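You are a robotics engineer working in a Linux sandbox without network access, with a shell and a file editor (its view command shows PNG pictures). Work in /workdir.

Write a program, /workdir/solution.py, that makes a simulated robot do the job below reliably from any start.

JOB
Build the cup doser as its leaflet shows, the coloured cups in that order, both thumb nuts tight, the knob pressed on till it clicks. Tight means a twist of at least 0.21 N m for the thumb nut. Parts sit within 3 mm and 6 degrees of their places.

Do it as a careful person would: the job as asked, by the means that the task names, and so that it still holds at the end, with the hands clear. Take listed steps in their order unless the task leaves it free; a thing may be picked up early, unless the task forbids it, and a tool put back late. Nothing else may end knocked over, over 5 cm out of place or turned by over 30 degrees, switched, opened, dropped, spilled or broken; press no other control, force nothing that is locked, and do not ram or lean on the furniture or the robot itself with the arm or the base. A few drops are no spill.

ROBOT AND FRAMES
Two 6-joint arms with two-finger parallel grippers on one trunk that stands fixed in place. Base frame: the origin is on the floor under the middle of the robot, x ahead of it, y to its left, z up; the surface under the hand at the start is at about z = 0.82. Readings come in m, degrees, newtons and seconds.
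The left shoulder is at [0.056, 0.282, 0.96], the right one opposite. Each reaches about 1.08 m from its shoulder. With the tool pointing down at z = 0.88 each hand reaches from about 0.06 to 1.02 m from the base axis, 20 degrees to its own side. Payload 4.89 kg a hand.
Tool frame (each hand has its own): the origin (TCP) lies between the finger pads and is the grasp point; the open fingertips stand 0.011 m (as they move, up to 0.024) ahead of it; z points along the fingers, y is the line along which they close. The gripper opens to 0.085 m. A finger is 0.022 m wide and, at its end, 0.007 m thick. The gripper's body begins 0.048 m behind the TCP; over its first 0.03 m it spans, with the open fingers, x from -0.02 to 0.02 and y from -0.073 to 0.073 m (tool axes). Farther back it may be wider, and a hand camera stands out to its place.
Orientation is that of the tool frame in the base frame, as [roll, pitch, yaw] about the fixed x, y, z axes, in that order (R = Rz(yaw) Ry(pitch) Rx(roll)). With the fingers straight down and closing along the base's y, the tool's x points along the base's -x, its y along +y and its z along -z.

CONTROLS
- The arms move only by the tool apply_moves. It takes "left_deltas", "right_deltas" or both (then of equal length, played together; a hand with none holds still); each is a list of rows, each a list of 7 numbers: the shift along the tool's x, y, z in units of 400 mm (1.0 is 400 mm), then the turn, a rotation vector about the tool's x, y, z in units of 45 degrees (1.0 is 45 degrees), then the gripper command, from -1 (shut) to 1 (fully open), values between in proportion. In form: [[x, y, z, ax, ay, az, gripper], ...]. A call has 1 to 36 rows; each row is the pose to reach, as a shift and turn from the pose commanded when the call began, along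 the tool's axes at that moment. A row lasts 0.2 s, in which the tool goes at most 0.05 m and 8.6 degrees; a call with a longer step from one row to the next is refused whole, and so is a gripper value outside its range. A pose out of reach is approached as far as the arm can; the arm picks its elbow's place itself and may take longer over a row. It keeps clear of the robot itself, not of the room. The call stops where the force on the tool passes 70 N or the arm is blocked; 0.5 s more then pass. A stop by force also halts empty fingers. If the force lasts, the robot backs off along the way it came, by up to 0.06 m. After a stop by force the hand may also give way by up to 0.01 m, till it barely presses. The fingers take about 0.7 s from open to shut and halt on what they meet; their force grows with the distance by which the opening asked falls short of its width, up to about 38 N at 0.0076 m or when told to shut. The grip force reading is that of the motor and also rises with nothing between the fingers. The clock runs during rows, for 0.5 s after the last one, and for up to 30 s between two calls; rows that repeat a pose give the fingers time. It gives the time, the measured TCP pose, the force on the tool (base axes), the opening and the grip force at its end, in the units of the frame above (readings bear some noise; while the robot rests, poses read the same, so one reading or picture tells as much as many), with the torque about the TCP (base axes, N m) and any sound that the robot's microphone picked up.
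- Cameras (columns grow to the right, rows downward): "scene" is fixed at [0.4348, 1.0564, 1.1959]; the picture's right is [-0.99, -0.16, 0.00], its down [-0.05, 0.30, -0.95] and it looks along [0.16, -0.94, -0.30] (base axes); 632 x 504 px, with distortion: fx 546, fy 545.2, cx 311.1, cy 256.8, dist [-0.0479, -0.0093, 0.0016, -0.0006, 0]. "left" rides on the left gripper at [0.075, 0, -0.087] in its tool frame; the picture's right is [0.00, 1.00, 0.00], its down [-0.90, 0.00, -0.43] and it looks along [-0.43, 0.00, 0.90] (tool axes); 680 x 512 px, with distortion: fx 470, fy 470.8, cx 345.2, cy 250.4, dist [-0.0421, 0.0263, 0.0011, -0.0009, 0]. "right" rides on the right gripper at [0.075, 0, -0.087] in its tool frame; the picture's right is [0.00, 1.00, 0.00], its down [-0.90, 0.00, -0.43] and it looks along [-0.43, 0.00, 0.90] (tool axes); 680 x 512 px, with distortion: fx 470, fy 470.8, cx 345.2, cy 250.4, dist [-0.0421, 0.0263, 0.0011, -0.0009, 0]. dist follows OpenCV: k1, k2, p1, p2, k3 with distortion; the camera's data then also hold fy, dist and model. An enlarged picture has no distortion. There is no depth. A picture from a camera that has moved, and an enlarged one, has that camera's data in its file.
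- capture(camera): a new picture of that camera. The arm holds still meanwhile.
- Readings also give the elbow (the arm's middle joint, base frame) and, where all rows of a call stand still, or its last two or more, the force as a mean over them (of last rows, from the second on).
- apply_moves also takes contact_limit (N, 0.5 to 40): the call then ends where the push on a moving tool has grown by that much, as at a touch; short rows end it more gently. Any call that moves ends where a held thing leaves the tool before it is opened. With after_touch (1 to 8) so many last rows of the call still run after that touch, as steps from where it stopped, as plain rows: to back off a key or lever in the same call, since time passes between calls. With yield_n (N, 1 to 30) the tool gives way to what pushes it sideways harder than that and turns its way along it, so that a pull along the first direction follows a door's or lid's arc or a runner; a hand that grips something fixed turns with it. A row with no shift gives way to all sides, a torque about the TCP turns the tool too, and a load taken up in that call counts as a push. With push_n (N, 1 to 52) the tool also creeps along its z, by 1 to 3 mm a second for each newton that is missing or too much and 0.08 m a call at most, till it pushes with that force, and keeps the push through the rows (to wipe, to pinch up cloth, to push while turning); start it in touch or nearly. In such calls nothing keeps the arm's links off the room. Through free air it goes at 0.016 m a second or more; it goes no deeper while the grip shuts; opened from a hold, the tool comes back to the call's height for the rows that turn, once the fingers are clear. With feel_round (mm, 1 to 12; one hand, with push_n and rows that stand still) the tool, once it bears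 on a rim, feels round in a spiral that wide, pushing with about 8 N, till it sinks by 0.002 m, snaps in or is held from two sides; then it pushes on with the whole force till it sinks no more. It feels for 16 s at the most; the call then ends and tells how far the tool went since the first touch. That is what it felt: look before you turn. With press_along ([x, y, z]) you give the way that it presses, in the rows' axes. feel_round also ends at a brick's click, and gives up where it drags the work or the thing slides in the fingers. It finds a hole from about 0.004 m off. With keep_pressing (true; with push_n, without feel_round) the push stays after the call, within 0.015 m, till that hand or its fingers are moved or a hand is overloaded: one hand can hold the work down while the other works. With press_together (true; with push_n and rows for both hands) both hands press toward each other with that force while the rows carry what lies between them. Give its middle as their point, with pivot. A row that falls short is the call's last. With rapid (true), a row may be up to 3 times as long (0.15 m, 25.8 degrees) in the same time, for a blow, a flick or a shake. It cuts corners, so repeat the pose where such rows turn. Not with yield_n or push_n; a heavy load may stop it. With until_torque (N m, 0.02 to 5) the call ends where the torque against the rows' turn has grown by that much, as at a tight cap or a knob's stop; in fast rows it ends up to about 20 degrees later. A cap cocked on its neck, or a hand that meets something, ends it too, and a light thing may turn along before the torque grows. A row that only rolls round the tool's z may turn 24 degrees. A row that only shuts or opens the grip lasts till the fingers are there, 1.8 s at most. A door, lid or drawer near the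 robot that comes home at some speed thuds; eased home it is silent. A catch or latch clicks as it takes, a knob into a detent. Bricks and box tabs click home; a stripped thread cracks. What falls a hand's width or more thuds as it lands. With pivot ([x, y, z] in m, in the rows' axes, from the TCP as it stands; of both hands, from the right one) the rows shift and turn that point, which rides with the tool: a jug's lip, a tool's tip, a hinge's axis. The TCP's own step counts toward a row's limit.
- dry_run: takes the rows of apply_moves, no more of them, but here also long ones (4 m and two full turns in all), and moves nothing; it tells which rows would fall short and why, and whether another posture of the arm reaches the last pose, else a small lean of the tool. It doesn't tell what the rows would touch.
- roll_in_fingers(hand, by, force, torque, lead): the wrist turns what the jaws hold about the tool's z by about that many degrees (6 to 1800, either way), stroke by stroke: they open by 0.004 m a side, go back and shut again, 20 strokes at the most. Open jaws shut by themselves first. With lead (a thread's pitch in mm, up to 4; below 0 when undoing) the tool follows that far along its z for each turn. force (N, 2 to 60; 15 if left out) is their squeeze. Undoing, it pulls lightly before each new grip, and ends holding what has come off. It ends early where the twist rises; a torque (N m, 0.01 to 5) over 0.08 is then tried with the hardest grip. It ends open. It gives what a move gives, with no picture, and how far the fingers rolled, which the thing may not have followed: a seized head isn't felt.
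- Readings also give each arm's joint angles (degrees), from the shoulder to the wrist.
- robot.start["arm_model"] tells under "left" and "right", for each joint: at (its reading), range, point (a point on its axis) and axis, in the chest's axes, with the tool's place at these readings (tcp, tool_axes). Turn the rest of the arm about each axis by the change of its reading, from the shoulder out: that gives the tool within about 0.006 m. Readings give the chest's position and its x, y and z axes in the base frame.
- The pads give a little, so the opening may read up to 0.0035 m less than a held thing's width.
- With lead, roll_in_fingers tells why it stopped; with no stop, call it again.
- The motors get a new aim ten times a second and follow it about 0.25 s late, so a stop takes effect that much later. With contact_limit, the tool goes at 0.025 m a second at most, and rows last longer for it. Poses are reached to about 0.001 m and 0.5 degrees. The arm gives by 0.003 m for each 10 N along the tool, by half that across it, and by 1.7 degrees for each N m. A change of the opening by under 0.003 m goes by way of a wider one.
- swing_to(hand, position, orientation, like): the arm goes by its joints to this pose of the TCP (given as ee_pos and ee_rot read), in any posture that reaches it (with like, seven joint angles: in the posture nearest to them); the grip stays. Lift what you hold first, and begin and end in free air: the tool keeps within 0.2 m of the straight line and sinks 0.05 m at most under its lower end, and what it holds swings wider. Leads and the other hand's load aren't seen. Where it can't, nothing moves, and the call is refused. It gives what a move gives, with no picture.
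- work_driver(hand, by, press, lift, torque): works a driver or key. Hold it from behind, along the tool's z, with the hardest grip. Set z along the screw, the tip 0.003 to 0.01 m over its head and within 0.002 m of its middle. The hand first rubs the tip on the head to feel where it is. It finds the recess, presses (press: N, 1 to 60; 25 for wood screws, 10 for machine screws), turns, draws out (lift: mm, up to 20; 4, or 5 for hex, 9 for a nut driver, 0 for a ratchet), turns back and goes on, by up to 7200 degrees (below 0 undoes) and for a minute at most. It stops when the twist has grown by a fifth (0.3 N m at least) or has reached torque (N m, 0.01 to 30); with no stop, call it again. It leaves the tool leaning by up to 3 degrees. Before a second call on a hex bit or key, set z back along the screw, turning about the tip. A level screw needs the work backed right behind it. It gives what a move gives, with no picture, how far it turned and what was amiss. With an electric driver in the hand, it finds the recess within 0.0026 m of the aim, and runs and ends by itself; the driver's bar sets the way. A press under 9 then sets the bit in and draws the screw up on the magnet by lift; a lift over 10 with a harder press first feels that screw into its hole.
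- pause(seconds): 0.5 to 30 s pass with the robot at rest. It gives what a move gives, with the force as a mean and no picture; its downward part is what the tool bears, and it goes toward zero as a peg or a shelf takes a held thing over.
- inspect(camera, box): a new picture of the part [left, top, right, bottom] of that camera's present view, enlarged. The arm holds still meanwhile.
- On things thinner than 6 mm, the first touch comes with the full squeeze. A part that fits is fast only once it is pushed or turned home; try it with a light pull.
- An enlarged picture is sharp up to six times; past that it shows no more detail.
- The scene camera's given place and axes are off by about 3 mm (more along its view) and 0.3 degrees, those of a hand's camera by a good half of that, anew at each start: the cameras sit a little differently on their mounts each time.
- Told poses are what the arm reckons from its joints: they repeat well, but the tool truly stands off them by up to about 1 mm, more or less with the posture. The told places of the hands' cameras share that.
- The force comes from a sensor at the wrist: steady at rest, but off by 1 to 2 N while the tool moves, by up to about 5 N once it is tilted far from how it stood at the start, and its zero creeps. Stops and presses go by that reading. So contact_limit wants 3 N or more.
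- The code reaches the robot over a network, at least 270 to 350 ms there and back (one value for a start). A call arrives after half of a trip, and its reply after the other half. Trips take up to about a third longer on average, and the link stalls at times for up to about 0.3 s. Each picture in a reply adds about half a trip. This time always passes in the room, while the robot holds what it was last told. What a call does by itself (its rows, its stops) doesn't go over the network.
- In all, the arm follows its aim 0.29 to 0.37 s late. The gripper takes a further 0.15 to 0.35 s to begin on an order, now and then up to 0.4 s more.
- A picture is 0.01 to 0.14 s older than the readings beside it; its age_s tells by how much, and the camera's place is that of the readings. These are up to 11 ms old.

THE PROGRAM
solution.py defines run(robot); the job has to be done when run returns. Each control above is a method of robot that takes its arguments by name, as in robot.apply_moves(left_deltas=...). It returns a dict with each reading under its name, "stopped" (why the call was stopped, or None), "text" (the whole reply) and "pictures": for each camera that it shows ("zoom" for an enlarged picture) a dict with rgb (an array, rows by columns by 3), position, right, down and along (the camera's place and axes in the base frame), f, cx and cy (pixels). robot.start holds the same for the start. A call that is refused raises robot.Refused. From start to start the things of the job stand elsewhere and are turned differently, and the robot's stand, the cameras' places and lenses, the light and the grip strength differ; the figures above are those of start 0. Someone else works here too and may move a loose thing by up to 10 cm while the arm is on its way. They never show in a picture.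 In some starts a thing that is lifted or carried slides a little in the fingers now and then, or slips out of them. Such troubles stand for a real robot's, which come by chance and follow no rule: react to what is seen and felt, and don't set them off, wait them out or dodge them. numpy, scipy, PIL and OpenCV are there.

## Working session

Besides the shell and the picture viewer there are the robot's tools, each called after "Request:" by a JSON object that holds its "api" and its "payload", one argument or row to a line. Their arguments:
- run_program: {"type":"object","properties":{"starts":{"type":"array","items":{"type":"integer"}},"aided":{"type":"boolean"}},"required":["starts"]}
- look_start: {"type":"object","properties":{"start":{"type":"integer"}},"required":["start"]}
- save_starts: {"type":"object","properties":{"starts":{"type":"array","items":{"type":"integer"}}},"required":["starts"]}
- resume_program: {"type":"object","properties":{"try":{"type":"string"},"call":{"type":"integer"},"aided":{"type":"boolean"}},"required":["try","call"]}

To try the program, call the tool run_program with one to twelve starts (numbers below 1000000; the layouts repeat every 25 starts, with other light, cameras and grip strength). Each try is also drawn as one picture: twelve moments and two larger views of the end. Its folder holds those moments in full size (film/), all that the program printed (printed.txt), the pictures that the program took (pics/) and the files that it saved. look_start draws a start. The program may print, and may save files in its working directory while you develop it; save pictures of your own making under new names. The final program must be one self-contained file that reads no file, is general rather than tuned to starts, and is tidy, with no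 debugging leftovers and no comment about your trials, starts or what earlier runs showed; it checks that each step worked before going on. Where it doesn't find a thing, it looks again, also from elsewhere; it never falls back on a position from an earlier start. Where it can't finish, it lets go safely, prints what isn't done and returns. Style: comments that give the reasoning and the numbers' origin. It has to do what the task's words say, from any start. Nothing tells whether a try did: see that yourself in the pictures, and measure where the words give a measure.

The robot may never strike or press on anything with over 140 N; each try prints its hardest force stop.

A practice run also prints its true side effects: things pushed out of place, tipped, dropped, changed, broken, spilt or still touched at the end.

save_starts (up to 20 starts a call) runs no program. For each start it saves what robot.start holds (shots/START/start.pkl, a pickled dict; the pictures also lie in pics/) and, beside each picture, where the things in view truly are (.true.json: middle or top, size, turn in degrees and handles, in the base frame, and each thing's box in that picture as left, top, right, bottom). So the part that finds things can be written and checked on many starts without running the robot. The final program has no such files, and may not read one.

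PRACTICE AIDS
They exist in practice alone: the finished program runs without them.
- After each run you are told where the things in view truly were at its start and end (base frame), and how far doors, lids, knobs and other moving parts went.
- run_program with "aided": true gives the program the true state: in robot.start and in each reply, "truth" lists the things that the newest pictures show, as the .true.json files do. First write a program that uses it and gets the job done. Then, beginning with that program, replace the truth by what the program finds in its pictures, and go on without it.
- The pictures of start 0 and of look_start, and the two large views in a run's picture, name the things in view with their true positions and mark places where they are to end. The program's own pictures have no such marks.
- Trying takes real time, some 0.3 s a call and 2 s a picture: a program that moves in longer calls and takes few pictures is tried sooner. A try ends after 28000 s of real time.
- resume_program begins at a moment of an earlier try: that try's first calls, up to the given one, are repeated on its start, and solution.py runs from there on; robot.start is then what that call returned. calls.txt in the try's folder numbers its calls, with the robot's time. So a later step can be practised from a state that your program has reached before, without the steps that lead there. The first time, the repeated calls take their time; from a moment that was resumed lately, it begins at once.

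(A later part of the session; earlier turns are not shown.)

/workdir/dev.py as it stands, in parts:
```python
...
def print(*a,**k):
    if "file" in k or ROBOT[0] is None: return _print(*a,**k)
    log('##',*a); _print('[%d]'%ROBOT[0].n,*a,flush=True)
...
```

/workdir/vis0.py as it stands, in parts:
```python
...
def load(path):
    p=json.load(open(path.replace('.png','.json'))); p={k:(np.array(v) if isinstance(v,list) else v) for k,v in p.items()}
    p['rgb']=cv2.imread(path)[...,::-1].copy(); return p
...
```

```bash
cd /workdir && cat src/b_shapes.py src/c_vision.py
```

```text
# ---------------------------------------------------------------- shapes

class Shape:
    """A body made of turned pieces and blocks, with the edges that show on it.

    turned: (x, y, [(radius, z), ...]) from the bottom up
    blocks: (x0, x1, y0, y1, z0, z1)
    wells:  (x, y, radius, z0, z1), hollows that one can look into
    rims:   (x, y, z, radius), circular edges
    frames: (x0, x1, y0, y1, z), rectangular edges
    """

    def __init__(self, name, turned=(), blocks=(), wells=(), rims=(), frames=()):
        self.name = name
        self.turned = [(np.array([x, y, 0]) * MM, np.array(side) * MM) for x, y, side in turned]
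        self.blocks = np.reshape(blocks, (-1, 3, 2)) * MM
        self.wells = np.reshape(wells, (-1, 5)) * MM
        points, tangents = [np.zeros((0, 3))], [np.zeros((0, 3))]
        for x, y, z, radius in rims:
            spokes = ring(1.0, int(np.clip(3 * radius, 20, 90)))
            points.append((radius * spokes + [x, y, z]) * MM)
            tangents.append(np.cross(UP, spokes))
        for x0, x1, y0, y1, z in frames:
            corners = np.array([[x0, y0, z], [x1, y0, z], [x1, y1, z], [x0, y1, z]]) * MM
            for a, b in zip(corners, np.roll(corners, 1, axis=0)):
                line = self._line(a, b, 5 * MM)
                points.append(line[0])
                tangents.append(line[1])
        self.creases = np.vstack(points), np.vstack(tangents)
        hull = [ring(r, 24) + at + z * UP for at, side in self.turned for r, z in side]
        hull += [np.array(list(itertools.product(*block))) for block in self.blocks]
        self.hull = np.vstack(hull)
        self.skin = np.vstack([self.hull, self.creases[0]])[::3]
        self.middle = (self.hull.min(axis=0) + self.hull.max(axis=0)) / 2
        self.size = np.linalg.norm(self.hull - self.middle, axis=1).max()
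        self.height = self.hull[:, 2].max()

    @staticmethod
    def _line(a, b, pitch):
        count = max(2, int(np.linalg.norm(b - a) / pitch))
        share = (np.arange(count)[:, None] + 0.5) / count
        return a + share * (b - a), np.tile(unit(b - a), (count, 1))

    def edges(self, eye):
        """Points on the edges that an eye (in the shape's axes) sees, and their directions."""
        lines = [self.creases]
        for at, side in self.turned:
            to_eye = eye - at
            off_axis, bearing = np.hypot(*to_eye[:2]), np.arctan2(to_eye[1], to_eye[0])
            for (r0, z0), (r1, z1) in zip(side, side[1:]):
                # The sight grazes a cone where the cone, drawn on to the eye's height,
                # is touched by a tangent from the eye.
                radius = r0 + (r1 - r0) * (to_eye[2] - z0) / max(z1 - z0, 1e-9)
                if z1 - z0 < 3 * MM or abs(radius) > 0.9 * off_axis:
                    continue
                for sign in (-1, 1):
                    angle = bearing + sign * np.arccos(radius / off_axis)
                    spoke = np.array([np.cos(angle), np.sin(angle), 0])
                    # Seen nearly end-on, a flank is short and earns fewer points.
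                    pitch = 1.6 * MM * np.linalg.norm(to_eye) / off_axis
                    lines.append(self._line(at + r0 * spoke + z0 * UP, at + r1 * spoke + z1 * UP, pitch))
            for below, (r, z), above in zip(side, side[1:], side[2:]):
                # A gentle bend shows only where one of its sides faces the eye and the other does not.
                if below[1] < z < above[1] and r > 10 * MM:
                    spokes = ring(1.0, int(3 * r / MM))
                    sights = to_eye - r * spokes - z * UP
                    facing = [(sights * spokes).sum(axis=1) - sights[:, 2] * (r1 - r) / (z1 - z)
                              for r1, z1 in (below, above)]
                    spokes = spokes[facing[0] * facing[1] < 0]
                    lines.append((at + r * spokes + z * UP, np.cross(UP, spokes)))
        points, tangents = (np.vstack(column) for column in zip(*lines))
        seen = np.flatnonzero(~self.hides(points, eye))
        # A rim seen edge-on would pile its points on one line, so each small cell of the view keeps one.
        sight = unit(eye - self.middle)
        across = unit(np.cross(sight, [0.6, 0.8, 0.01]))
        rays = points[seen] - eye
        rays *= np.linalg.norm(eye - self.middle) / np.abs(rays @ sight)[:, None]
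        cells = np.floor(rays @ across / (1.4 * MM)) + 1e4 * np.floor(rays @ np.cross(sight, across) / (1.4 * MM))
        seen = seen[np.unique(cells, return_index=True)[1]]
        return points[seen], tangents[seen]

    def hides(self, points, eye):
        """Which points have this body between them and the eye?"""
        steps = np.geomspace(0.6 * MM, 0.11, 44)[:, None]
        p = points[:, None] + steps * unit(eye - points)[:, None]
        x, y, z = np.moveaxis(p, -1, 0)
        skin = 0.25 * MM  # so that a body does not hide its own edges
        solid = np.zeros(z.shape, bool)
        for at, side in self.turned:
            radius = np.minimum(*(np.interp(z + dz, side[:, 1], side[:, 0], 0, 0) for dz in (-skin, skin)))
            solid |= np.hypot(x - at[0], y - at[1]) < radius - skin
        for block in self.blocks:
            solid |= ((p > block[:, 0] + skin) & (p < block[:, 1] - skin)).all(axis=-1)
        for x0, y0, radius, z0, z1 in self.wells:
            solid &= (np.hypot(x - x0, y - y0) > radius) | (z < z0) | (z > z1)
        return solid.any(axis=1)

    def distance(self, points):
        """Signed distance of points (in the shape's axes) from the body, wells filled in."""
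        found = [outside(np.abs(points - block.mean(axis=1)) - np.ptp(block, axis=1) / 2)
                 for block in self.blocks]
        z = points[..., 2]
        for at, side in self.turned:
            off_axis = np.hypot(points[..., 0] - at[0], points[..., 1] - at[1])
            for (r0, z0), (r1, z1) in zip(side, side[1:]):
                if z1 > z0:
                    slant = (z1 - z0) / np.hypot(z1 - z0, r1 - r0)
                    radial = (off_axis - np.interp(z, [z0, z1], [r0, r1])) * slant
                    found.append(outside(np.stack([radial, np.maximum(z0 - z, z - z1)], axis=-1)))
        return np.min(found, axis=0)


class Kind(Shape):
    """A loose part of the kit. Its origin is the middle of its underside.

    colour:    what it looks like, a key of Picture.likeness
    lying:     the lean of its axis when it lies on its side
    period:    after how many degrees about its axis it looks the same (0: it is round)
    two_ended: it may go in either way up
    """

    def __init__(self, name, colour, lying=90, period=0, two_ended=False, **body):
        super().__init__(name, **body)
        self.colour, self.lying, self.period, self.two_ended = colour, lying, period, two_ended


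class Thing:
    """A shape at a pose; the pose is None while its place is not known."""

    def __init__(self, shape, T=None):
        self.shape, self.T = shape, T
        self.last_seen, self.taken_from = None, None  # its middle when it was lost, its pose when it was gripped
        self.failures = []  # the arms and tilts with which handling it went wrong

    @property
    def middle(self):
        return carry(self.T, self.shape.middle)

    def lose(self):
        self.last_seen, self.T = self.middle, None


# The sizes were measured in enlarged pictures of the hand cameras.
POST_Y, POST_TOP, CUP_CIRCLE = 105, 75, 48
CUP_HOLES = [(CUP_CIRCLE * np.cos(a), CUP_CIRCLE * np.sin(a)) for a in np.radians(30 + 60 * np.arange(6))]

# The base's origin is the foot of the spindle; x points to the leaflet, y to the red stripe.
STRIPE = (-70.5, -60.5, 45, 117.5, 0)
OUTLET = (0, CUP_CIRCLE, 0, 11.4)
BASE = Shape(
    'base', blocks=[(-74, 74, -125, 125, -16, 0)],
    turned=[(0, 0, [(6, 0), (6, POST_TOP - 1.5), (4.5, POST_TOP)])]
    + [(0, y, [(4, 0), (4, POST_TOP - 1), (3, POST_TOP)]) for y in (-POST_Y, POST_Y)],
    rims=[OUTLET, (0, 0, POST_TOP, 4.5), (0, 0, POST_TOP - 1.5, 6)]
    + [(0, y, POST_TOP, 3) for y in (-POST_Y, POST_Y)],
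    frames=[STRIPE, (-73.7, 73.7, -124.7, 124.7, -0.6)])

COLLAR = Kind(
    'collar', 'brass', two_ended=True,
    turned=[(0, 0, [(15, 0), (15, 18)])],
    rims=[(0, 0, z, r) for z in (0.2, 17.8) for r in (14.8, 6.7)])
WHEEL = Kind(
    'wheel', 'white', period=60,
    turned=[(0, 0, [(72, 0), (72, 8), (14, 8), (14, 31)])],
    wells=[(x, y, 12.85, 0, 8) for x, y in CUP_HOLES],
    rims=[(0, 0, 8, 72), (0, 0, 0, 72), (0, 0, 30.8, 13.9), (0, 0, 30.8, 6.6)]
    + [(x, y, 8, 12.85) for x, y in CUP_HOLES])
CUP = {colour: Kind(
    colour + ' cup', colour, lying=83,
    turned=[(0, 0, [(12.5, 0), (12.5, 26), (15.5, 26), (15.5, 40)])],
    wells=[(0, 0, bore + 1.5, 37, 40)],
    rims=[(0, 0, 0.2, 12.3), (0, 0, 26, 15.5), (0, 0, 39.8, 15.35), (0, 0, 38, bore), (0, 0, 0, bore)])
    for colour, bore in (('red', 10.1), ('yellow', 8.6), ('green', 7.1))}
SPACER = Kind(
    'spacer', 'black', two_ended=True,
    turned=[(0, 0, [(10, 0), (10, 51)])],
    rims=[(0, 0, z, r) for z in (0.2, 50.8) for r in (9.85, 4.9)])
BRIDGE = Kind(
    'bridge', 'navy', period=360,
    blocks=[(-21, 21, -122, 122, 0, 8)], frames=[(-21, 21, -122, 122, z) for z in (0, 8)],
    rims=[(0, -POST_Y, 8, 4.55), (0, POST_Y, 8, 4.55), (0, 0, 8, 6.6), (0, -CUP_CIRCLE, 8, 10.4)])
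NUT = Kind(
    'thumb nut', 'metal',
    turned=[(0, 0, [(9, 0), (9, 4), (14.7, 4), (14.7, 16)])],
    rims=[(0, 0, 0.2, 8.9), (0, 0, 4.2, 14.5), (0, 0, 15.8, 14.5), (0, 0, 15.8, 4.5), (0, 0, 0.2, 4.5)])
KNOB = Kind(
    'knob', 'red',
    turned=[(0, 0, [(13, 0), (13, 18), (11.5, 20.5), (6, 22)])],
    rims=[(0, 0, 0.2, 12.9), (0, 0, 0.2, 6.4), (0, 0, 19, 12.6)])
THROAT = Kind(
    'feed throat', 'metal', lying=69,
    turned=[(0, 0, [(10, 0), (10, 16), (15, 16), (15, 20.4), (26.6, 43), (26.6, 64)])],
    wells=[(0, 0, 25.75, 44.5, 64)],
    rims=[(0, 0, 0.3, 9.7), (0, 0, 16, 15), (0, 0, 44.8, 25.3), (0, 0, 64, 25.7), (0, 0, 64, 27)])

# The workplace round the base, in the base's axes.
BENCH_Z, BOARD_Z = -26, -16
BOARD_X, BOARD_Y = (-82, 158), (-430, 430)
GROUND = Shape('bench', blocks=[
    (-95, 420, -1000, 1000, -150, BENCH_Z),
    (*BOARD_X, *BOARD_Y, -40, BOARD_Z)])
FIXTURES = [
    Shape('rests of the bridge', blocks=[(98, 154, y - 6, y + 6, BOARD_Z, -4) for y in (-70, 70)]),
    Shape('pegs', turned=[(106, y, [(4.5, BOARD_Z), (4.5, -2)]) for y in (330, 380)]),
    Shape('socket', turned=[(106, -370, [(17, BOARD_Z), (17, 0)])]),
    Shape('pillar', blocks=[(280, 420, 200, 340, BENCH_Z, 900)]),
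    Shape('guard door', blocks=[(350, 420, -900, 200, 180, 900)]),
    Shape('control box', blocks=[(175, 420, 545, 900, BENCH_Z, 130)]),
    Shape('tray of caps', blocks=[(-40, 80, 555, 720, BENCH_Z, 10)]),
    Shape('height gauge', blocks=[(175, 290, -635, -485, BENCH_Z, 0), (190, 270, -635, -505, 0, 320)]),
    Shape('rack of tubes', blocks=[(140, 420, -1000, -635, BENCH_Z, 190)]),
    Shape('scales', blocks=[(-90, 140, -1000, -665, BENCH_Z, 30)])]
LEAFLET = Shape('leaflet', blocks=[(0, 310, -155, 260, -100, 0)])
LEAFLET_POSE = pose(np.array([236, 0, BENCH_Z + 4]) * MM, turn('y', -60))


# ---------------------------------------------------------------- pictures

def fingertip(gap):
    """How far the fingertips stand ahead of the TCP: 11 mm when open, 24 mm at most, on 57 mm links."""
    return (np.sqrt(57.15 ** 2 - (gap / MM / 2 - 5.9) ** 2) - 32.95) * MM


def ramp(value, none, full):
    return np.clip((value - none) / (full - none), 0, 1)


class Picture:
    """One picture of a hand camera, with the state of that hand."""

    def __init__(self, shot, arm, aim=None):
        self.arm, self.gap = arm, arm.gap
        self.rgb = shot['rgb']
        axes = np.column_stack([shot['right'], shot['down'], shot['along']])
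        self.told = pose(shot['position'], Rotation.from_matrix(axes).as_matrix())
        self.told_tool = shifted(arm.T, -arm.bias)
        self.focal = np.array([shot['f'], shot.get('fy', shot['f'])])
        self.centre = np.array([shot['cx'], shot['cy']])
        self.lens = shot.get('dist', np.zeros(5))
        self.aim = carry(self.told, [0, 0, 0.33]) if aim is None else aim
        # An edge is to count by its contrast, whatever the light. The slopes of the logarithm
        # would peak on its dark side, so these are divided by its bright side instead.
        smooth = self.smooth()
        bright = cv2.blur(cv2.dilate(smooth, None, iterations=4), (3, 3))
        self.slopes = [cv2.Sobel(smooth, cv2.CV_32F, dx, 1 - dx, scale=0.125) / bright for dx in (1, 0)]
        # Most of a picture is plain, so its median slope is the grain.
        self.faint = 0.006 + 3 * float(np.median(np.linalg.norm(self.slopes[0], axis=-1)))
        self.fingers = np.zeros(self.rgb.shape[:2], np.uint8)
        tip, inner = fingertip(self.gap), self.gap / 2 - 0.5 * MM
        for side in (-1, 1):
            corners = [(x * half, side * (inner + y * thick), z) for x in (-1, 1) for y in (0, 1)
                       for half, thick, z in ((0.0125, 0.009, tip + 0.0015), (0.014, 0.018, tip - 0.03),
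                                              (0.021, 0.04, tip - 0.05))]
            self.fingers |= self.covered_by(carry(self.tool, corners))

    def smooth(self):
        return cv2.GaussianBlur(self.rgb.astype(np.float32) + 25, (0, 0), 0.9)  # the 25 damps grain in the dark

    def tone(self):
        return np.log(self.smooth())

    def hues(self):
        """The logarithms of red over green, of green over blue and of the brightness, free of colour cast."""
        rgb = cv2.GaussianBlur(self.rgb.astype(np.float32), (0, 0), 1.0) / self.arm.white.astype(np.float32)
        red, green, blue = np.moveaxis(np.log(rgb + 10), -1, 0)
        return np.array([red - green, green - blue, (red + green + blue) / 3], np.float16)

    def likeness(self, colour):
        """How like a colour of the kit each pixel is, from 0 to 1.

        The limits lie between the values that parts, board and bench show.
        """
        warm, sunny, light = self.hues.astype(np.float32)
        gold = warm / np.maximum(sunny, 0.05)
        grey = [(np.abs(warm), 0.17, 0.1), (np.abs(sunny), 0.2, 0.12)]
        tests = {
            'red': [(warm, 0.25, 0.5), (sunny, 0.45, 0.25)],
            'yellow': [(sunny, 0.3, 0.55), (warm, -0.2, -0.08), (gold, 0.24, 0.16)],
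            'brass': [(sunny, 0.15, 0.3), (gold, 0.12, 0.2), (gold, 0.9, 0.6)],
            'green': [(warm, -0.2, -0.35), (sunny, 0.02, 0.15)],
            'navy': [(sunny, -0.19, -0.27), (warm, -0.32, -0.24)],
            'black': grey + [(light, 4.75, 4.35)],
            'white': grey + [(light, 4.8, 5.15)],
            'metal': grey}
        return np.prod([ramp(*test) for test in tests[colour]], axis=0)

    def rough_edges(self):
        """Widened edges at about a pixel to the millimetre, in 8 maps by direction, and the scale."""
        shrink = min(1.0, 1100 / self.scale(self.aim))
        tone = cv2.resize(self.tone(), None, fx=shrink, fy=shrink, interpolation=cv2.INTER_AREA)
        gx, gy = (cv2.Sobel(tone, cv2.CV_32F, dx, 1 - dx, scale=0.125) for dx in (1, 0))
        seen = cv2.resize(cv2.dilate(self.fingers, None), tone.shape[1::-1], interpolation=cv2.INTER_NEAREST) == 0
        maps = []
        for angle in np.arange(8) * np.pi / 8:
            c, s = np.float32([np.cos(angle), np.sin(angle)])
            true = np.maximum(np.linalg.norm(gx * c + gy * s, axis=-1) - np.linalg.norm(gy * c - gx * s, axis=-1), 0)
            clear = cv2.GaussianBlur(cv2.dilate(true ** 2 / (true ** 2 + 0.028 ** 2), None), (0, 0), 1.0)
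            # An expected edge that is missing counts against a pose; a hidden one does not count.
            maps.append(np.pad((clear - 0.3) * seen, 1))
        return np.array(maps, np.float16), shrink

    @property
    def tool(self):
        return shifted(self.told_tool, self.arm.bias)

    @property
    def camera(self):
        return shifted(self.told @ self.arm.mount, self.arm.bias)

    @property
    def eye(self):
        return self.camera[:3, 3]

    def project(self, points):
        p = carry(inverse(self.camera), points)
        # Far outside the picture the lens formula folds back; the clip keeps such points out.
        x, y = np.moveaxis(np.clip(p[..., :2] / np.maximum(p[..., 2:], 0.005), -1.3, 1.3), -1, 0)
        k1, k2, p1, p2, k3 = self.lens
        r2 = x * x + y * y
        radial = 1 + r2 * (k1 + r2 * (k2 + r2 * k3))
        bent = [x * radial + 2 * p1 * x * y + p2 * (r2 + 2 * x * x),
                y * radial + p1 * (r2 + 2 * y * y) + 2 * p2 * x * y]
        return np.stack(bent, axis=-1) * self.focal + self.centre

    def scale(self, point):
        """Pixels to the metre at a point."""
        return self.focal[0] / max(carry(inverse(self.camera), point)[2], 0.02)

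    @staticmethod
    def sample(image, pixels, beyond=0):
        pixels = np.atleast_2d(pixels).astype(np.float32)
        flat = pixels if pixels.ndim == 3 else pixels[None]
        values = cv2.remap(image, flat, None, cv2.INTER_LINEAR, borderValue=(beyond,) * 3)
        return values if pixels.ndim == 3 else values[0]

    def covered_by(self, points):
        mask = np.zeros(self.rgb.shape[:2], np.uint8)
        outline = cv2.convexHull(np.round(self.project(points) * 8).astype(np.int32))
        return cv2.fillConvexPoly(mask, outline, 1, shift=3)

    def shows(self, points):
        """Which points lie in the picture and not behind a finger?"""
        pixels = self.project(points)
        inside = ((pixels > 3) & (pixels < np.array(self.rgb.shape[1::-1]) - 4)).all(axis=-1)
        between = np.abs(carry(inverse(self.tool), points)[..., 1]) < self.gap / 2 + 0.5 * MM
        return inside & (between | (self.sample(self.fingers, pixels) == 0))

    def flat(self, image, frame, xs, ys):
        """The image laid on the plane z = 0 of a frame: rows along x, columns along y."""
        points = carry(frame, np.stack(np.meshgrid(xs, ys, [0.0], indexing='ij'), axis=-1)[:, :, 0])
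        return self.sample(image, self.project(points)), self.shows(points)


def outline(picture, thing, others=()):
    """Points and directions of those edges of a thing that the picture should show."""
    points, tangents = thing.shape.edges(carry(inverse(thing.T), picture.eye))
    points, tangents = carry(thing.T, points), tangents @ thing.T[:3, :3].T
    seen = picture.shows(points)
    sight = unit(picture.eye - thing.middle)
    for other in others:
        to_other = other.middle - thing.middle
        if other is thing or np.linalg.norm(np.cross(to_other, sight)) > other.shape.size + thing.shape.size:
            continue
        if seen.any():
            back = inverse(other.T)
            seen[seen] = ~other.shape.hides(carry(back, points[seen]), carry(back, picture.eye))
    return points[seen], tangents[seen]


def find_edges(picture, points, tangents, reach):
    """Look across each expected edge, up to reach either way, for the real one.

    Gives the direction of the search, how far along it the edge lies, and its
    clearness from 0 to 1.
    """
    across = unit(np.cross(tangents, points - picture.eye))
    pixels = picture.project(points)
    stride = (picture.project(points + 0.1 * MM * across) - pixels) / (0.1 * MM)
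    scale = np.maximum(np.linalg.norm(stride, axis=1), 1.0)
    dx, dy = (stride / scale[:, None]).T[:, :, None, None]
    span = max(reach * np.median(scale), 1.2)
    steps = np.arange(-np.ceil(2 * span) - 1, np.ceil(2 * span) + 2) / 2
    path = pixels[:, None] + steps[:, None] * (stride / scale[:, None])[:, None]
    gx, gy = (picture.sample(slope, path) for slope in picture.slopes)
    strength = np.linalg.norm(gx * dx + gy * dy, axis=-1)
    skew = np.linalg.norm(gy * dx - gx * dy, axis=-1)
    left, mid, right = strength[:, :-2], strength[:, 1:-1], strength[:, 2:]
    true = np.maximum(mid - 1.5 * skew[:, 1:-1], 0) * ((mid >= left) & (mid > right))
    merit = np.sqrt(true) * np.exp(-(steps[1:-1] / span) ** 2)
    best = np.arange(len(points)), merit.argmax(axis=1)
    bend = np.minimum(left[best] - 2 * mid[best] + right[best], -1e-9)
    offset = steps[1:-1][best[1]] + np.clip(0.25 * (left[best] - right[best]) / bend, -0.25, 0.25)
    return across, offset / scale, true[best] ** 2 / (true[best] ** 2 + picture.faint ** 2)


def edge_equations(picture, thing, others, reach):
    """Points, search directions, misses and weights of a thing's edges in a picture."""
    points, tangents = outline(picture, thing, others)
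    if len(points) < 4:
        return np.zeros((0, 3)), np.zeros((0, 3)), np.zeros(0), np.zeros(0)
    across, miss, clear = find_edges(picture, points, tangents, reach)
    pixel = 1 / picture.scale(thing.middle)
    # Neighbouring points err together, so each counts as good to a pixel and 0.3 mm only.
    weight = clear / (1 + (miss / max(0.4 * reach, 0.5 * pixel)) ** 2) / (pixel ** 2 + (0.3 * MM) ** 2)
    return points, across, miss, weight


def fit(thing, pictures, slack, axes=np.eye(3), others=(), reach=3 * MM, swell=1e-6, riders=()):
    """Move a thing till its edges lie on those in the pictures.

    slack tells how far it may be off along (mm) and about (degrees) the given axes, and
    swell by what share it may look larger or smaller than its shape. Riders move with it.
    """
    spread = np.concatenate([np.multiply(slack[:3], MM), np.radians(slack[3:]), [swell]])
    frame = np.eye(7)
    frame[:6, :6] = np.kron(np.eye(2), axes)
    prior = frame @ np.diag(1 / spread ** 2) @ frame.T
    moved = np.zeros(7)
    for width in np.geomspace(reach, 0.5 * MM, 6).tolist() + [0.5 * MM]:
        normal, pull, middle = prior.copy(), -prior @ moved, thing.middle
        for picture, body in itertools.product(pictures, (thing, *riders)):
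            points, across, miss, weight = edge_equations(picture, body, others, width)
            arms = points - middle
            rows = np.column_stack([across, np.cross(arms, across), (arms * across).sum(axis=1)])
            normal += rows.T @ (rows * weight[:, None])
            pull += rows.T @ (miss * weight)
        step = np.linalg.solve(normal, pull)[:6]
        moved[:6] += step
        for body in (thing, *riders):
            body.T = nudged(body.T, step, middle)
    return thing


def calibrate(arm, base, pictures):
    """Find how the camera really sits on the hand, from views of the base from several sides."""
    # The mount is good to about 1.7 mm and 0.17 degrees; the base stands level.
    spread = np.concatenate([[0.02] * 3, np.radians([0.05, 0.05, 5]), [0.002] * 3, np.radians([0.2] * 3)])
    prior, moved = np.diag(1 / spread ** 2), np.zeros(12)
    for width in np.geomspace(5 * MM, 0.6 * MM, 8):
        normal, pull, middle = prior.copy(), -prior @ moved, base.middle
        for picture in pictures:
            points, across, miss, weight = edge_equations(picture, base, (), width)
            axes = picture.camera[:3, :3]
            rows = np.hstack([across, np.cross(points - middle, across),
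                              -across @ axes, -np.cross(points - picture.eye, across) @ axes])
            normal += rows.T @ (rows * weight[:, None])
            pull += rows.T @ (miss * weight)
        step = np.linalg.solve(normal, pull)
        moved += step
        base.T = nudged(base.T, step[:6], middle)
        arm.mount = arm.mount @ nudged(np.eye(4), step[6:], np.zeros(3))


def edge_share(thing, pictures, others=()):
    """The share of a thing's expected edges that the pictures show, and their number per picture."""
    clearness, views = [np.zeros(0)], 0
    for picture in pictures:
        points, tangents = outline(picture, thing, others)
        if len(points) >= 12:
            _, miss, clear = find_edges(picture, points, tangents, 0.7 * MM)
            tolerance = 0.5 * MM + 0.6 / picture.scale(thing.middle)
            clearness.append(clear * np.exp(-(miss / tolerance) ** 4))
            views += 1
    clearness = np.concatenate(clearness)
    return (clearness.mean(), len(clearness) / views) if views else (0.0, 0)


def white_of(base, pictures):
    """The colour cast of a camera, read off the base's white plate."""
    points = carry(base.T, ring(0.045, 24) * [1, 1.8, 1])
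    white = np.median([picture.sample(picture.rgb, picture.project(points)) for picture in pictures], axis=(0, 1))
    return white / white.mean()
```

```bash
cd /workdir && cat dev.py m1.py m8.py m9.py off.py ed.py st.py mont.py mkfinal.py; ls runs | tail -30; ls *.py
```

```text
# ---- development harness
import pickle, os, time, traceback, re
np.set_printoptions(suppress=True, linewidth=200)
class Counting:
    def __init__(s, robot, n=0): s._r=robot; s.n=n; s.start=robot.start; s.Refused=robot.Refused; s.clock=0
    def __getattr__(s, name):
        f=getattr(s._r,name)
        def g(*a,**k):
            s.n+=1; r=f(*a,**k); s.clock=r.get('clock',s.clock)
            if r.get('heard') and r['heard']!='snap': log('HEARD',r['heard'])
            if r.get('stopped') and 'as much as was asked' not in r['stopped'] and name=='apply_moves': log('STOP',r['stopped'][:140])
            return r
        return g
ROBOT=[None]
def tail(r): return ' | '.join(l for l in r['text'].split('\n') if not re.match(r'(left|right)_|chest|clock|(left|right) joints',l))[:260]
def log(*a):
    if ROBOT[0] is None: return
    with open('log.txt','a') as f: print('[%d]'%ROBOT[0].n,*a,file=f,flush=True)
_print=print
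def print(*a,**k):
    if "file" in k or ROBOT[0] is None: return _print(*a,**k)
    log('##',*a); _print('[%d]'%ROBOT[0].n,*a,flush=True)
def show(pictures,things,others=()):
    for i,p in enumerate(pictures):
        im=p.rgb[...,::-1].copy()
        for t in things:
            if t is None: continue
            P,tg=outline(p,t,others)
            if len(P)<4: continue
            _,miss,clear=find_edges(p,P,tg,0.7*MM)
            for uv,c in zip(p.project(P),clear): cv2.circle(im,tuple(np.round(uv*16).astype(int)),16,(0,255,0) if c>.5 else (255,0,255),-1,cv2.LINE_AA,4)
        cv2.imwrite('o%03d%s.jpg'%(ROBOT[0].n,'ab'[i] if len(pictures)==2 else ''),im[::-1,::-1],[cv2.IMWRITE_JPEG_QUALITY,80])
def checkpoint(job,tag):
    log('=====',tag,'t=%.0f cpu=%.0f'%(ROBOT[0].clock,time.process_time()))
    th=lambda t:(t.T,t.last_seen)
    b=job.bench; steps=[s for p in PANELS for s in p]
    st=dict(n=ROBOT[0].n,tag=tag,base=b.base.T,parts=[th(p) for p in b.parts],built=[b.parts.index(p) for p in b.built],todo=[steps.index(s) for s in job.todo],
        arms=[{k:(b.parts.index(v) if k=='load' and v else v) for k,v in vars(a).items() if k not in('robot','reply','lens')}|dict(lens={k:(v[:,:,:0] if k=='rgb' else v) for k,v in a.lens.items()}) for a in job.arms])
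    pickle.dump(st,open('c%03d.pkl'%st['n'],'wb'))
def restore(robot,path):
    st=pickle.load(open(path,'rb')); r=ROBOT[0]=Counting(robot,st['n']) if robot else None; job=Job.__new__(Job); job.bench=b=Bench(Thing(BASE,st['base']))
    for p,(T,l) in zip(b.parts,st['parts']): p.T,p.last_seen=T,l
    steps=[s for p in PANELS for s in p]
    b.built=[b.parts[i] for i in st['built']]; job.arms=[]; job.todo=[steps[i] for i in st.get('todo',range(15))]
    for d in st['arms']:
        a=Arm.__new__(Arm); a.heard=''; vars(a).update(d); a.robot=r; a.reply=robot and robot.start
        if a.load is not None: a.load=b.parts[a.load]
        job.arms.append(a)
    return job
def finish(job,fresh):
    try:
        if fresh: job.prepare(); log('missing',[p.shape.name for p in job.bench.parts if p.T is None])
        job.build(); print('Done.')
    except Trouble as t: print('Stopped:',t,[s.kind.name for s in job.todo]); checkpoint(job,'stopped')
    except Exception: print(traceback.format_exc()[-900:])
    try: job.withdraw()
    except Exception: print(traceback.format_exc()[-900:])
    import resource; log('end t=%.0f cpu=%.0f rss=%d'%(ROBOT[0].clock,time.process_time(),resource.getrusage(0).ru_maxrss/1e3))
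def run(robot):
    ROBOT[0]=Counting(robot); finish(Job(ROBOT[0]),True)
# dev only: drop parts on purpose, to exercise recovery
def run(robot):
    ROBOT[0]=Counting(robot); rng=np.random.default_rng(int(abs(robot.start['left_ee_pos'][0]*1e4+robot.start['right_ee_pos'][1]*1e5))+int(robot.start['pictures']['left']['rgb'].sum()%1000))
    P={'wheel':.4,'bridge':.5,'thumb nut':.45,'feed throat':.7,'knob':.6,'collar':.4,'spacer':.3}
    fate={}; play=Arm.play
    def truth(name):
        r=ROBOT[0].capture(camera='scene')
        key={'wheel':'cup wheel','bridge':'blue bridge'}.get(name,name.replace(' cup',' dose cup'))
        for t in r.get('truth',[]):
            if key in str(t.get('name')): log('TRUTH',{k:v for k,v in t.items() if k not in('box','size','handles')})
    def hook(arm,rows,**o):
        part=arm.load
        if part and not o and len(rows)>9:
            if id(part) not in fate: fate[id(part)]=rng.random()<P.get(part.shape.name,.12)
            if fate[id(part)]:
                fate[id(part)]=False; k=int(rng.integers(3,min(len(rows),20)))
                arm.opening=arm.gap+0.012; g=2*arm.opening/OPEN-1
                rows=rows[:k]+[rows[k-1][:6]+[g]]*6+[rows[k-1]]*4; arm.opening=0
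                try: return play(arm,rows[:36])
                finally:
                    if arm.load: 
                        try: arm.grip(0)
                        finally: log('DROP',part.shape.name,k,(carry(inverse(JOB.bench.base.T),arm.T[:3,3])/MM).round()); truth(part.shape.name)
                    else: log('DROP',part.shape.name,k,(carry(inverse(JOB.bench.base.T),arm.T[:3,3])/MM).round()); truth(part.shape.name)
        return play(arm,rows,**o)
    Arm.play=hook
    global JOB; JOB=Job(ROBOT[0]); finish(JOB,True)
def run(robot):
    job=restore(robot,'/workdir/runs/019_start90/c187.pkl'); L,R=job.arms; R.note(robot.start); L.note(robot.start)
    R.robot=L.robot=robot
    def say(t,a): print(t,a.T[:3,3].round(3),tool_angles(a.T).round(),a.reply[a.name+'_joint angles'],np.round(a.reply[a.name+'_elbow'],2),str(a.reply['stopped'])[11:75])
    L.move(pose([0.28,0.64,1.2],tool_axes(0)))
    def swing(deg): return pose(R.shoulder,turn('z',deg))@pose(-R.shoulder)@R.T
    R.move(swing(-10),pace=0.02); say('swing back',R)
    R.move(shifted(R.T,[-0.05,-0.04,0.05]),pace=0.02); say('in',R)
    R.move(R.T@pose(axes=turn('z',0)),pace=0.02)
    for i in range(4):
        ok=R.move(swing(5),pace=0.01); say('swing on',R)
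        if not ok: break
    R.move(swing(-25),pace=0.02); say('swing back',R)
    R.move(shifted(R.T,[-0.05,-0.03,0.08]),pace=0.02); say('in',R)
    y,p,r=tool_angles(R.T)
    for i in range(3):
        w=carry(R.T,[0,0,-R.hand]); A=tool_axes(y-4*(i+1),p,r)
        ok=R.move(pose(w+R.hand*A[:,2],A),pace=0.01); say('yaw',R)
        if not ok: break
"""offline helpers: rebuild a Picture of a run at a call number"""
from solution import *
import glob, json, copy
def picfiles(run):
    calls=[int(l.split()[0]) for l in open(run+'/calls.txt') if l.split()[-1] in('capture','inspect')]
    files=sorted(f for f in glob.glob(run+'/pics/*.png') if not os.path.basename(f).startswith('000'))
    return dict(zip(calls,files))
def job_before(run,n):
    cs=[c for c in sorted(glob.glob(run+'/c*.pkl')) if int(os.path.basename(c)[1:-4])<=n]
    return restore(None,cs[-1])
def picture(run,n,job,gap=OPEN,name=None,aim=None):
    f=picfiles(run)[n]; shot=json.load(open(f[:-4]+'.json')); shot['rgb']=cv2.imread(f)[...,::-1].copy()
    name=name or ('left' if 'left' in os.path.basename(f) else 'right')
    arm=copy.copy([a for a in job.arms if a.name==name][0])
    cam=np.column_stack([shot['right'],shot['down'],shot['along']])
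    intool=np.column_stack([[0,1,0],np.cross(CAMERA_ALONG,[0,1,0]),CAMERA_ALONG])
    R=Rotation.from_matrix(cam@intool.T).as_matrix()
    arm.T=pose(np.array(shot['position'])-R@CAMERA+arm.bias,R); arm.gap=gap
    return Picture(shot,arm,aim),arm
def sub(f,a,b):
    f='src/'+f+'.py'; s=open(f).read(); assert s.count(a)==1,(f,a,s.count(a)); open(f,'w').write(s.replace(a,b))
def between(f,a,b,new):
    f='src/'+f+'.py'; s=open(f).read(); i=s.index(a); j=s.index(b,i); open(f,'w').write(s[:i]+new+s[j:])
import re,sys,glob,numpy as np
for f in sorted(sum([glob.glob('runs/%s*/log.txt'%a) for a in sys.argv[1:]],[])):
    what=''; plan=''; out=[]
    for l in open(f):
        if '=====' in l: what=' '.join(l.split()[2:-2])
        if ' plan ' in l or ' shift ' in l: plan=re.sub(r'\s+',' ',l.strip())[:75]
        v=[float(x) for x in re.findall(r'-?\d+\.\d*',l)]
        bad=False
        if 'in hand' in l: bad=np.abs(v[1:4]).max()>1.5 or np.abs(v[4:7]).max()>2.5 or v[0]<0.6
        if 'hover' in l: bad=v[0]<0.55 or np.abs(v[1:4]).max()>1.6
        if ' check ' in l: bad=v[0]<0.6
        if '] close ' in l: bad=v[0]<0.6
        if 'felt' in l or 'HEARD' in l or '##' in l or 'pressed' in l or 'twists' in l: bad=True
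        if ' review ' in l: bad=v[0]<0.4 and int(re.search(r'\d\.\d\d (\d+)',l).group(1))>25
        if bad: out.append('  %s: %s'%(what,re.sub(r'\s+',' ',l.strip())[:130])+(' <'+plan if 'in hand' in l else ''))
    print(f); print('\n'.join(out[:25]))
import sys,cv2,numpy as np
def mont(files,out,cols=3,scale=1.0):
    ims=[cv2.imread(f) if isinstance(f,str) else f for f in files]
    h=max(i.shape[0] for i in ims); w=max(i.shape[1] for i in ims)
    rows=(len(ims)+cols-1)//cols
    M=np.zeros((rows*h,cols*w,3),np.uint8)
    for k,i in enumerate(ims):
        M[(k//cols)*h:(k//cols)*h+i.shape[0],(k%cols)*w:(k%cols)*w+i.shape[1]]=i
    if scale!=1: M=cv2.resize(M,None,fx=scale,fy=scale,interpolation=cv2.INTER_AREA if scale<1 else cv2.INTER_CUBIC)
    cv2.imwrite(out,M)
if __name__=='__main__':
    mont(sys.argv[4:],sys.argv[1],int(sys.argv[2]),float(sys.argv[3]))
import glob,re,ast
s=''.join(open(f).read() for f in sorted(glob.glob('src/[a-i]_*.py')))
s=re.sub(r'(?m)^ *(log|show|checkpoint)\(.*\n','',s)
ast.parse(s); open('solution.py','w').write(s)
print(len(s.splitlines()),'lines; long:',[(i+1,len(l)) for i,l in enumerate(s.splitlines()) if len(l)>120])
017_start48
017_start54
017_start58
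018_start50
018_start52
018_start56
018_start57
018_start61
018_start62
018_start63
018_start64
018_start66
018_start67
018_start69
018_start70
019_start71
019_start72
019_start74
019_start76
019_start78
019_start79
019_start83
019_start84
019_start85
019_start90
019_start93
019_start98
020_start90
021_start90
022_start90
core.py
dev.py
ds.py
ed.py
lib0.py
m1.py
m2.py
m3.py
m4.py
m5.py
m6.py
m8.py
m9.py
mkfinal.py
mont.py
off.py
p1.py
p2.py
p3.py
solution.py
st.py
t1.py
t2.py
t3.py
t4.py
t5.py
t6.py
t_close.py
t_mem.py
t_plan.py
t_plan2.py
t_survey.py
t_sus.py
t_th.py
t_th2.py
t_v.py
tab.py
vis0.py
```

```bash
cd /workdir && grep -n "" runs/019_start90/log.txt | sed -n '/shift/,$p' | head -60 | cut -c1-220; sed -n 160,195p runs/019_start90/calls.txt | cut -c1-200
```

```text
107:[162] shift red cup right tilt 70 cost 9.8 [ 39. -13.  20.] [160.  70.   0.] to [0.689 0.292 0.832] lean 0
108:[164] hover share 0.77 [ 0.4 -0.3 -0.2]
109:[167] grip gap 29.6 of 31.0 miss [-0.5 -0.4  0.1] [-0.9  1.5  1.3] 33.5
110:[171] in hand share 0.87 [-0.1 -1.  -0.3] [ 0.  -0.1  1. ]
111:[173] down touch [0.2 0.4 0.1] [-1.9  5.5  3.1]
112:[176] STOP stopped in row 2 (right hand): the arm was blocked (arm near the robot's body); the commanded pose is now the measured one
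113:[176] ## Trying again: the right hand was stopped: stopped in row 2 (right hand): the arm was blocked (arm near the robot's body); the commanded pose is now the measured one
114:[178] STOP stopped in row 1 (right hand): the arm was blocked (arm near the robot's body); the commanded pose is now the measured one
115:[178] ## Trying again: the right hand was stopped: stopped in row 1 (right hand): the arm was blocked (arm near the robot's body); the commanded pose is now the measured one
116:[180] STOP stopped in row 1 (right hand): the arm was blocked (arm near the robot's body); the commanded pose is now the measured one
117:[180] ## Trying again: the right hand was stopped: stopped in row 1 (right hand): the arm was blocked (arm near the robot's body); the commanded pose is now the measured one
118:[181] STOP stopped in row 1 (right hand): the arm was blocked (arm near the robot's body); the commanded pose is now the measured one
119:[181] ## Trying again: the right hand was stopped: stopped in row 1 (right hand): the arm was blocked (arm near the robot's body); the commanded pose is now the measured one
120:[182] STOP stopped in row 1 (right hand): the arm was blocked (arm near the robot's body); the commanded pose is now the measured one
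121:[182] ## Trying again: the right hand was stopped: stopped in row 1 (right hand): the arm was blocked (arm near the robot's body); the commanded pose is now the measured one
122:[183] STOP stopped in row 1 (right hand): the arm was blocked (arm near the robot's body); the commanded pose is now the measured one
123:[183] ## Trying again: the right hand was stopped: stopped in row 1 (right hand): the arm was blocked (arm near the robot's body); the commanded pose is now the measured one
124:[184] STOP stopped in row 1 (right hand): the arm was blocked (arm near the robot's body); the commanded pose is now the measured one
125:[184] ## Trying again: the right hand was stopped: stopped in row 1 (right hand): the arm was blocked (arm near the robot's body); the commanded pose is now the measured one
126:[185] STOP stopped in row 1 (right hand): the arm was blocked (arm near the robot's body); the commanded pose is now the measured one
127:[185] ## Trying again: the right hand was stopped: stopped in row 1 (right hand): the arm was blocked (arm near the robot's body); the commanded pose is now the measured one
128:[186] STOP stopped in row 1 (right hand): the arm was blocked (arm near the robot's body); the commanded pose is now the measured one
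129:[186] ## Trying again: the right hand was stopped: stopped in row 1 (right hand): the arm was blocked (arm near the robot's body); the commanded pose is now the measured one
130:[187] STOP stopped in row 1 (right hand): the arm was blocked (arm near the robot's body); the commanded pose is now the measured one
131:[187] ## Trying again: the right hand was stopped: stopped in row 1 (right hand): the arm was blocked (arm near the robot's body); the commanded pose is now the measured one
132:[187] ## Stopped: the red cup could not be put in ['red cup', 'green cup', 'yellow cup', 'red cup', 'green cup', 'yellow cup', 'spacer', 'spacer', 'bridge', 'thumb nut', 'thumb nut', 'knob', 'feed throat']
133:[187] ===== stopped t=448 cpu=111
134:[188] STOP stopped in row 1 (right hand): the arm was blocked (arm near the robot's body); the commanded pose is now the measured one
135:[188] ## Trying again: the right hand was stopped: stopped in row 1 (right hand): the arm was blocked (arm near the robot's body); the commanded pose is now the measured one
136:[189] STOP stopped in row 1 (right hand): the force on the tool passed its limit at 286 N (the readings are from after the stop); the commanded pose is
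137:[189] ## Trying again: the right hand was stopped: stopped in row 1 (right hand): the force on the tool passed its limit at 286 N (the readings are from after the stop); the commanded pose is now the measured one
138:[190] STOP stopped in row 5 (right hand): the arm was blocked (forearm on something outside); the commanded pose is now the measured one
139:[192] end t=472 cpu=111 rss=397
160 390.5 s inspect
161 395.1 s apply_moves
162 395.5 s inspect
163 402.2 s apply_moves
164 402.6 s capture
165 404.8 s apply_moves
166 407.4 s apply_moves
167 409.6 s apply_moves
168 411.8 s apply_moves
169 420.2 s apply_moves
170 423.6 s apply_moves
171 424.0 s capture
172 426.5 s apply_moves
173 428.7 s apply_moves
174 431.5 s apply_moves
175 433.9 s apply_moves
176 435.1 s apply_moves
177 437.5 s apply_moves
178 438.5 s apply_moves
179 440.9 s apply_moves
180 441.9 s apply_moves
181 442.8 s apply_moves
182 443.8 s apply_moves
183 444.8 s apply_moves
184 445.8 s apply_moves
185 446.7 s apply_moves
186 447.6 s apply_moves
187 448.5 s apply_moves
188 449.4 s apply_moves
189 453.8 s apply_moves
190 456.9 s apply_moves
191 470.0 s apply_moves
192 472.0 s apply_moves
```

```bash
cd /workdir && cat runs/020_start90/printed.txt runs/021_start90/printed.txt runs/022_start90/printed.txt | cut -c1-260; python3 - <<'E'
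import pickle
s=pickle.load(open('shots/0/start.pkl','rb')) if __import__('os').path.exists('shots/0/start.pkl') else None
import glob
if s is None: s=pickle.load(open(sorted(glob.glob('shots/*/start.pkl'))[0],'rb'))
for k,v in s['arm_model']['right'].items(): print(k,v)
E
```

```text
right_ee_pos [0.6701, 0.2998, 1.0089]
right_ee_rot [177.0, -70.4, -17.1]
right_joint angles [55.0, 74.9, 0.0, 21.0, 131.6, 155.7, -129.4]
right_elbow [0.29, -0.08, 1.071]
left_ee_pos [0.3798, 0.4998, 1.1803]
left_joint angles [-38.0, -25.5, 0.0, 104.0, 78.5, 90.0, -38.1]
left_elbow [-0.08, 0.3019, 1.343]
right_ft_force [-2.7, 5.3, 2.3]
[187] up every row is in reach
[187] right every row is in reach
[187] park every row is in reach
[188] left away [0.28 0.64 1.2 ] [-0. -0.  0.] [-70.6, -27.6, 0.0, 102.0, 74.5, 89.9, -70.7] [0.0009, 0.232, 1.337] 451.1 None
[189] up [0.672 0.299 1.041] [163.  70.   3.] [54.9, 74.0, 0.0, 18.3, 128.2, 155.7, -129.4] [0.2892, -0.0819, 1.0769] 453.5 None
Traceback (most recent call last):
  File "solution.py", line 1965, in run
    job.drive(R,pose([0.28,-0.64,1.2],tool_axes(0))); say('park',R)
    ~~~~~~~~~^^^^^^^^^^^^^^^^^^^^^^^^^^^^^^^^^^^^^^^
  File "solution.py", line 1351, in drive
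    raise Mishap('the %s hand was stopped: %s' % (arm.name, arm.reply['stopped']))
<run_path>.Mishap: the right hand was stopped: stopped in row 1 (right hand): the arm was blocked (arm near the robot's body); the commanded pose is now the measured one
[187] swing back [0.788 0.182 1.011] [153.  70.   3.] [44.9, 74.6, 0.0, 21.6, 132.5, 155.5, -130.0] [ 0.35 -0.13  1.07] 
[187] in [0.781 0.176 1.019] [153.  71.   3.] [45.0, 71.5, 0.0, 26.8, 134.4, 155.6, -129.6] [ 0.34 -0.13  1.09] row 3 (right hand): the arm was blocked (arm near the robot's bo
[187] swing on [0.726 0.237 1.018] [158.  70.   3.] [50.0, 71.5, 0.0, 27.0, 134.7, 155.6, -129.8] [ 0.31 -0.11  1.1 ] 
[187] swing on [0.666 0.293 1.017] [163.  71.   3.] [55.1, 71.6, 0.0, 26.9, 134.5, 155.7, -129.6] [ 0.29 -0.09  1.09] 
[187] swing on [0.601 0.343 1.018] [168.  71.   3.] [60.0, 71.6, 0.0, 27.0, 134.9, 155.7, -130.0] [ 0.26 -0.07  1.09] 
[187] swing on [0.575 0.359 1.018] [170.  71.   3.] [61.9, 71.3, 0.0, 27.5, 135.1, 155.7, -130.0] [ 0.24 -0.06  1.1 ] 
[187] swing back [0.857 0.068 1.018] [145.  70.   3.] [36.9, 71.1, 0.0, 27.8, 135.1, 155.5, -129.9] [ 0.38 -0.17  1.1 ] 
[187] in [0.807 0.039 1.097] [145.  70.   3.] [37.3, 55.2, 0.0, 47.2, 137.9, 155.7, -129.1] [ 0.33 -0.2   1.2 ] 
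[187] yaw [0.807 0.038 1.097] [145.  70.   3.] [37.3, 55.1, 0.0, 47.6, 138.2, 155.7, -129.2] [ 0.33 -0.2   1.2 ] 
[187] yaw [0.807 0.038 1.097] [145.  70.   3.] [37.3, 55.1, 0.0, 47.6, 138.1, 155.7, -129.2] [ 0.33 -0.2   1.2 ] 
[187] yaw [0.807 0.038 1.097] [145.  70.   3.] [37.3, 55.1, 0.0, 47.6, 138.1, 155.7, -129.2] [ 0.33 -0.2   1.2 ] 
at [8.46, -0.95, 0.0, 98.13, 97.2, 89.93, 8.45]
range [[-170.0, 170.0], [-95.0, 112.0], [0.0, 0.0], [2.0, 164.0], [-66.0, 273.0], [-170.0, 170.0], [-175.0, 175.0]]
point [[0.06, -0.42, 0.0], [0.0397, -0.2835, 0.0], [0.0397, -0.2835, 0.0], [0.052, -0.4141, 0.4249], [0.4367, -0.3569, 0.376], [0.418, -0.2313, 0.376], [0.517, -0.2165, 0.276]]
axis [[0.0, 0.0, 1.0], [-0.147, 0.9891, 0.0], [0.0, 0.0, 0.0], [-0.147, 0.9891, 0.0], [0.147, -0.9891, 0.0], [-0.9891, -0.147, -0.0004], [0.0002, 0.0012, -1.0]]
slides [False, False, False, False, False, False, False]
tcp [0.517, -0.2163, 0.134]
tool_axes [[-1.0, -0.0001, -0.0002], [-0.0001, 1.0, 0.0012], [0.0002, 0.0012, -1.0]]
```

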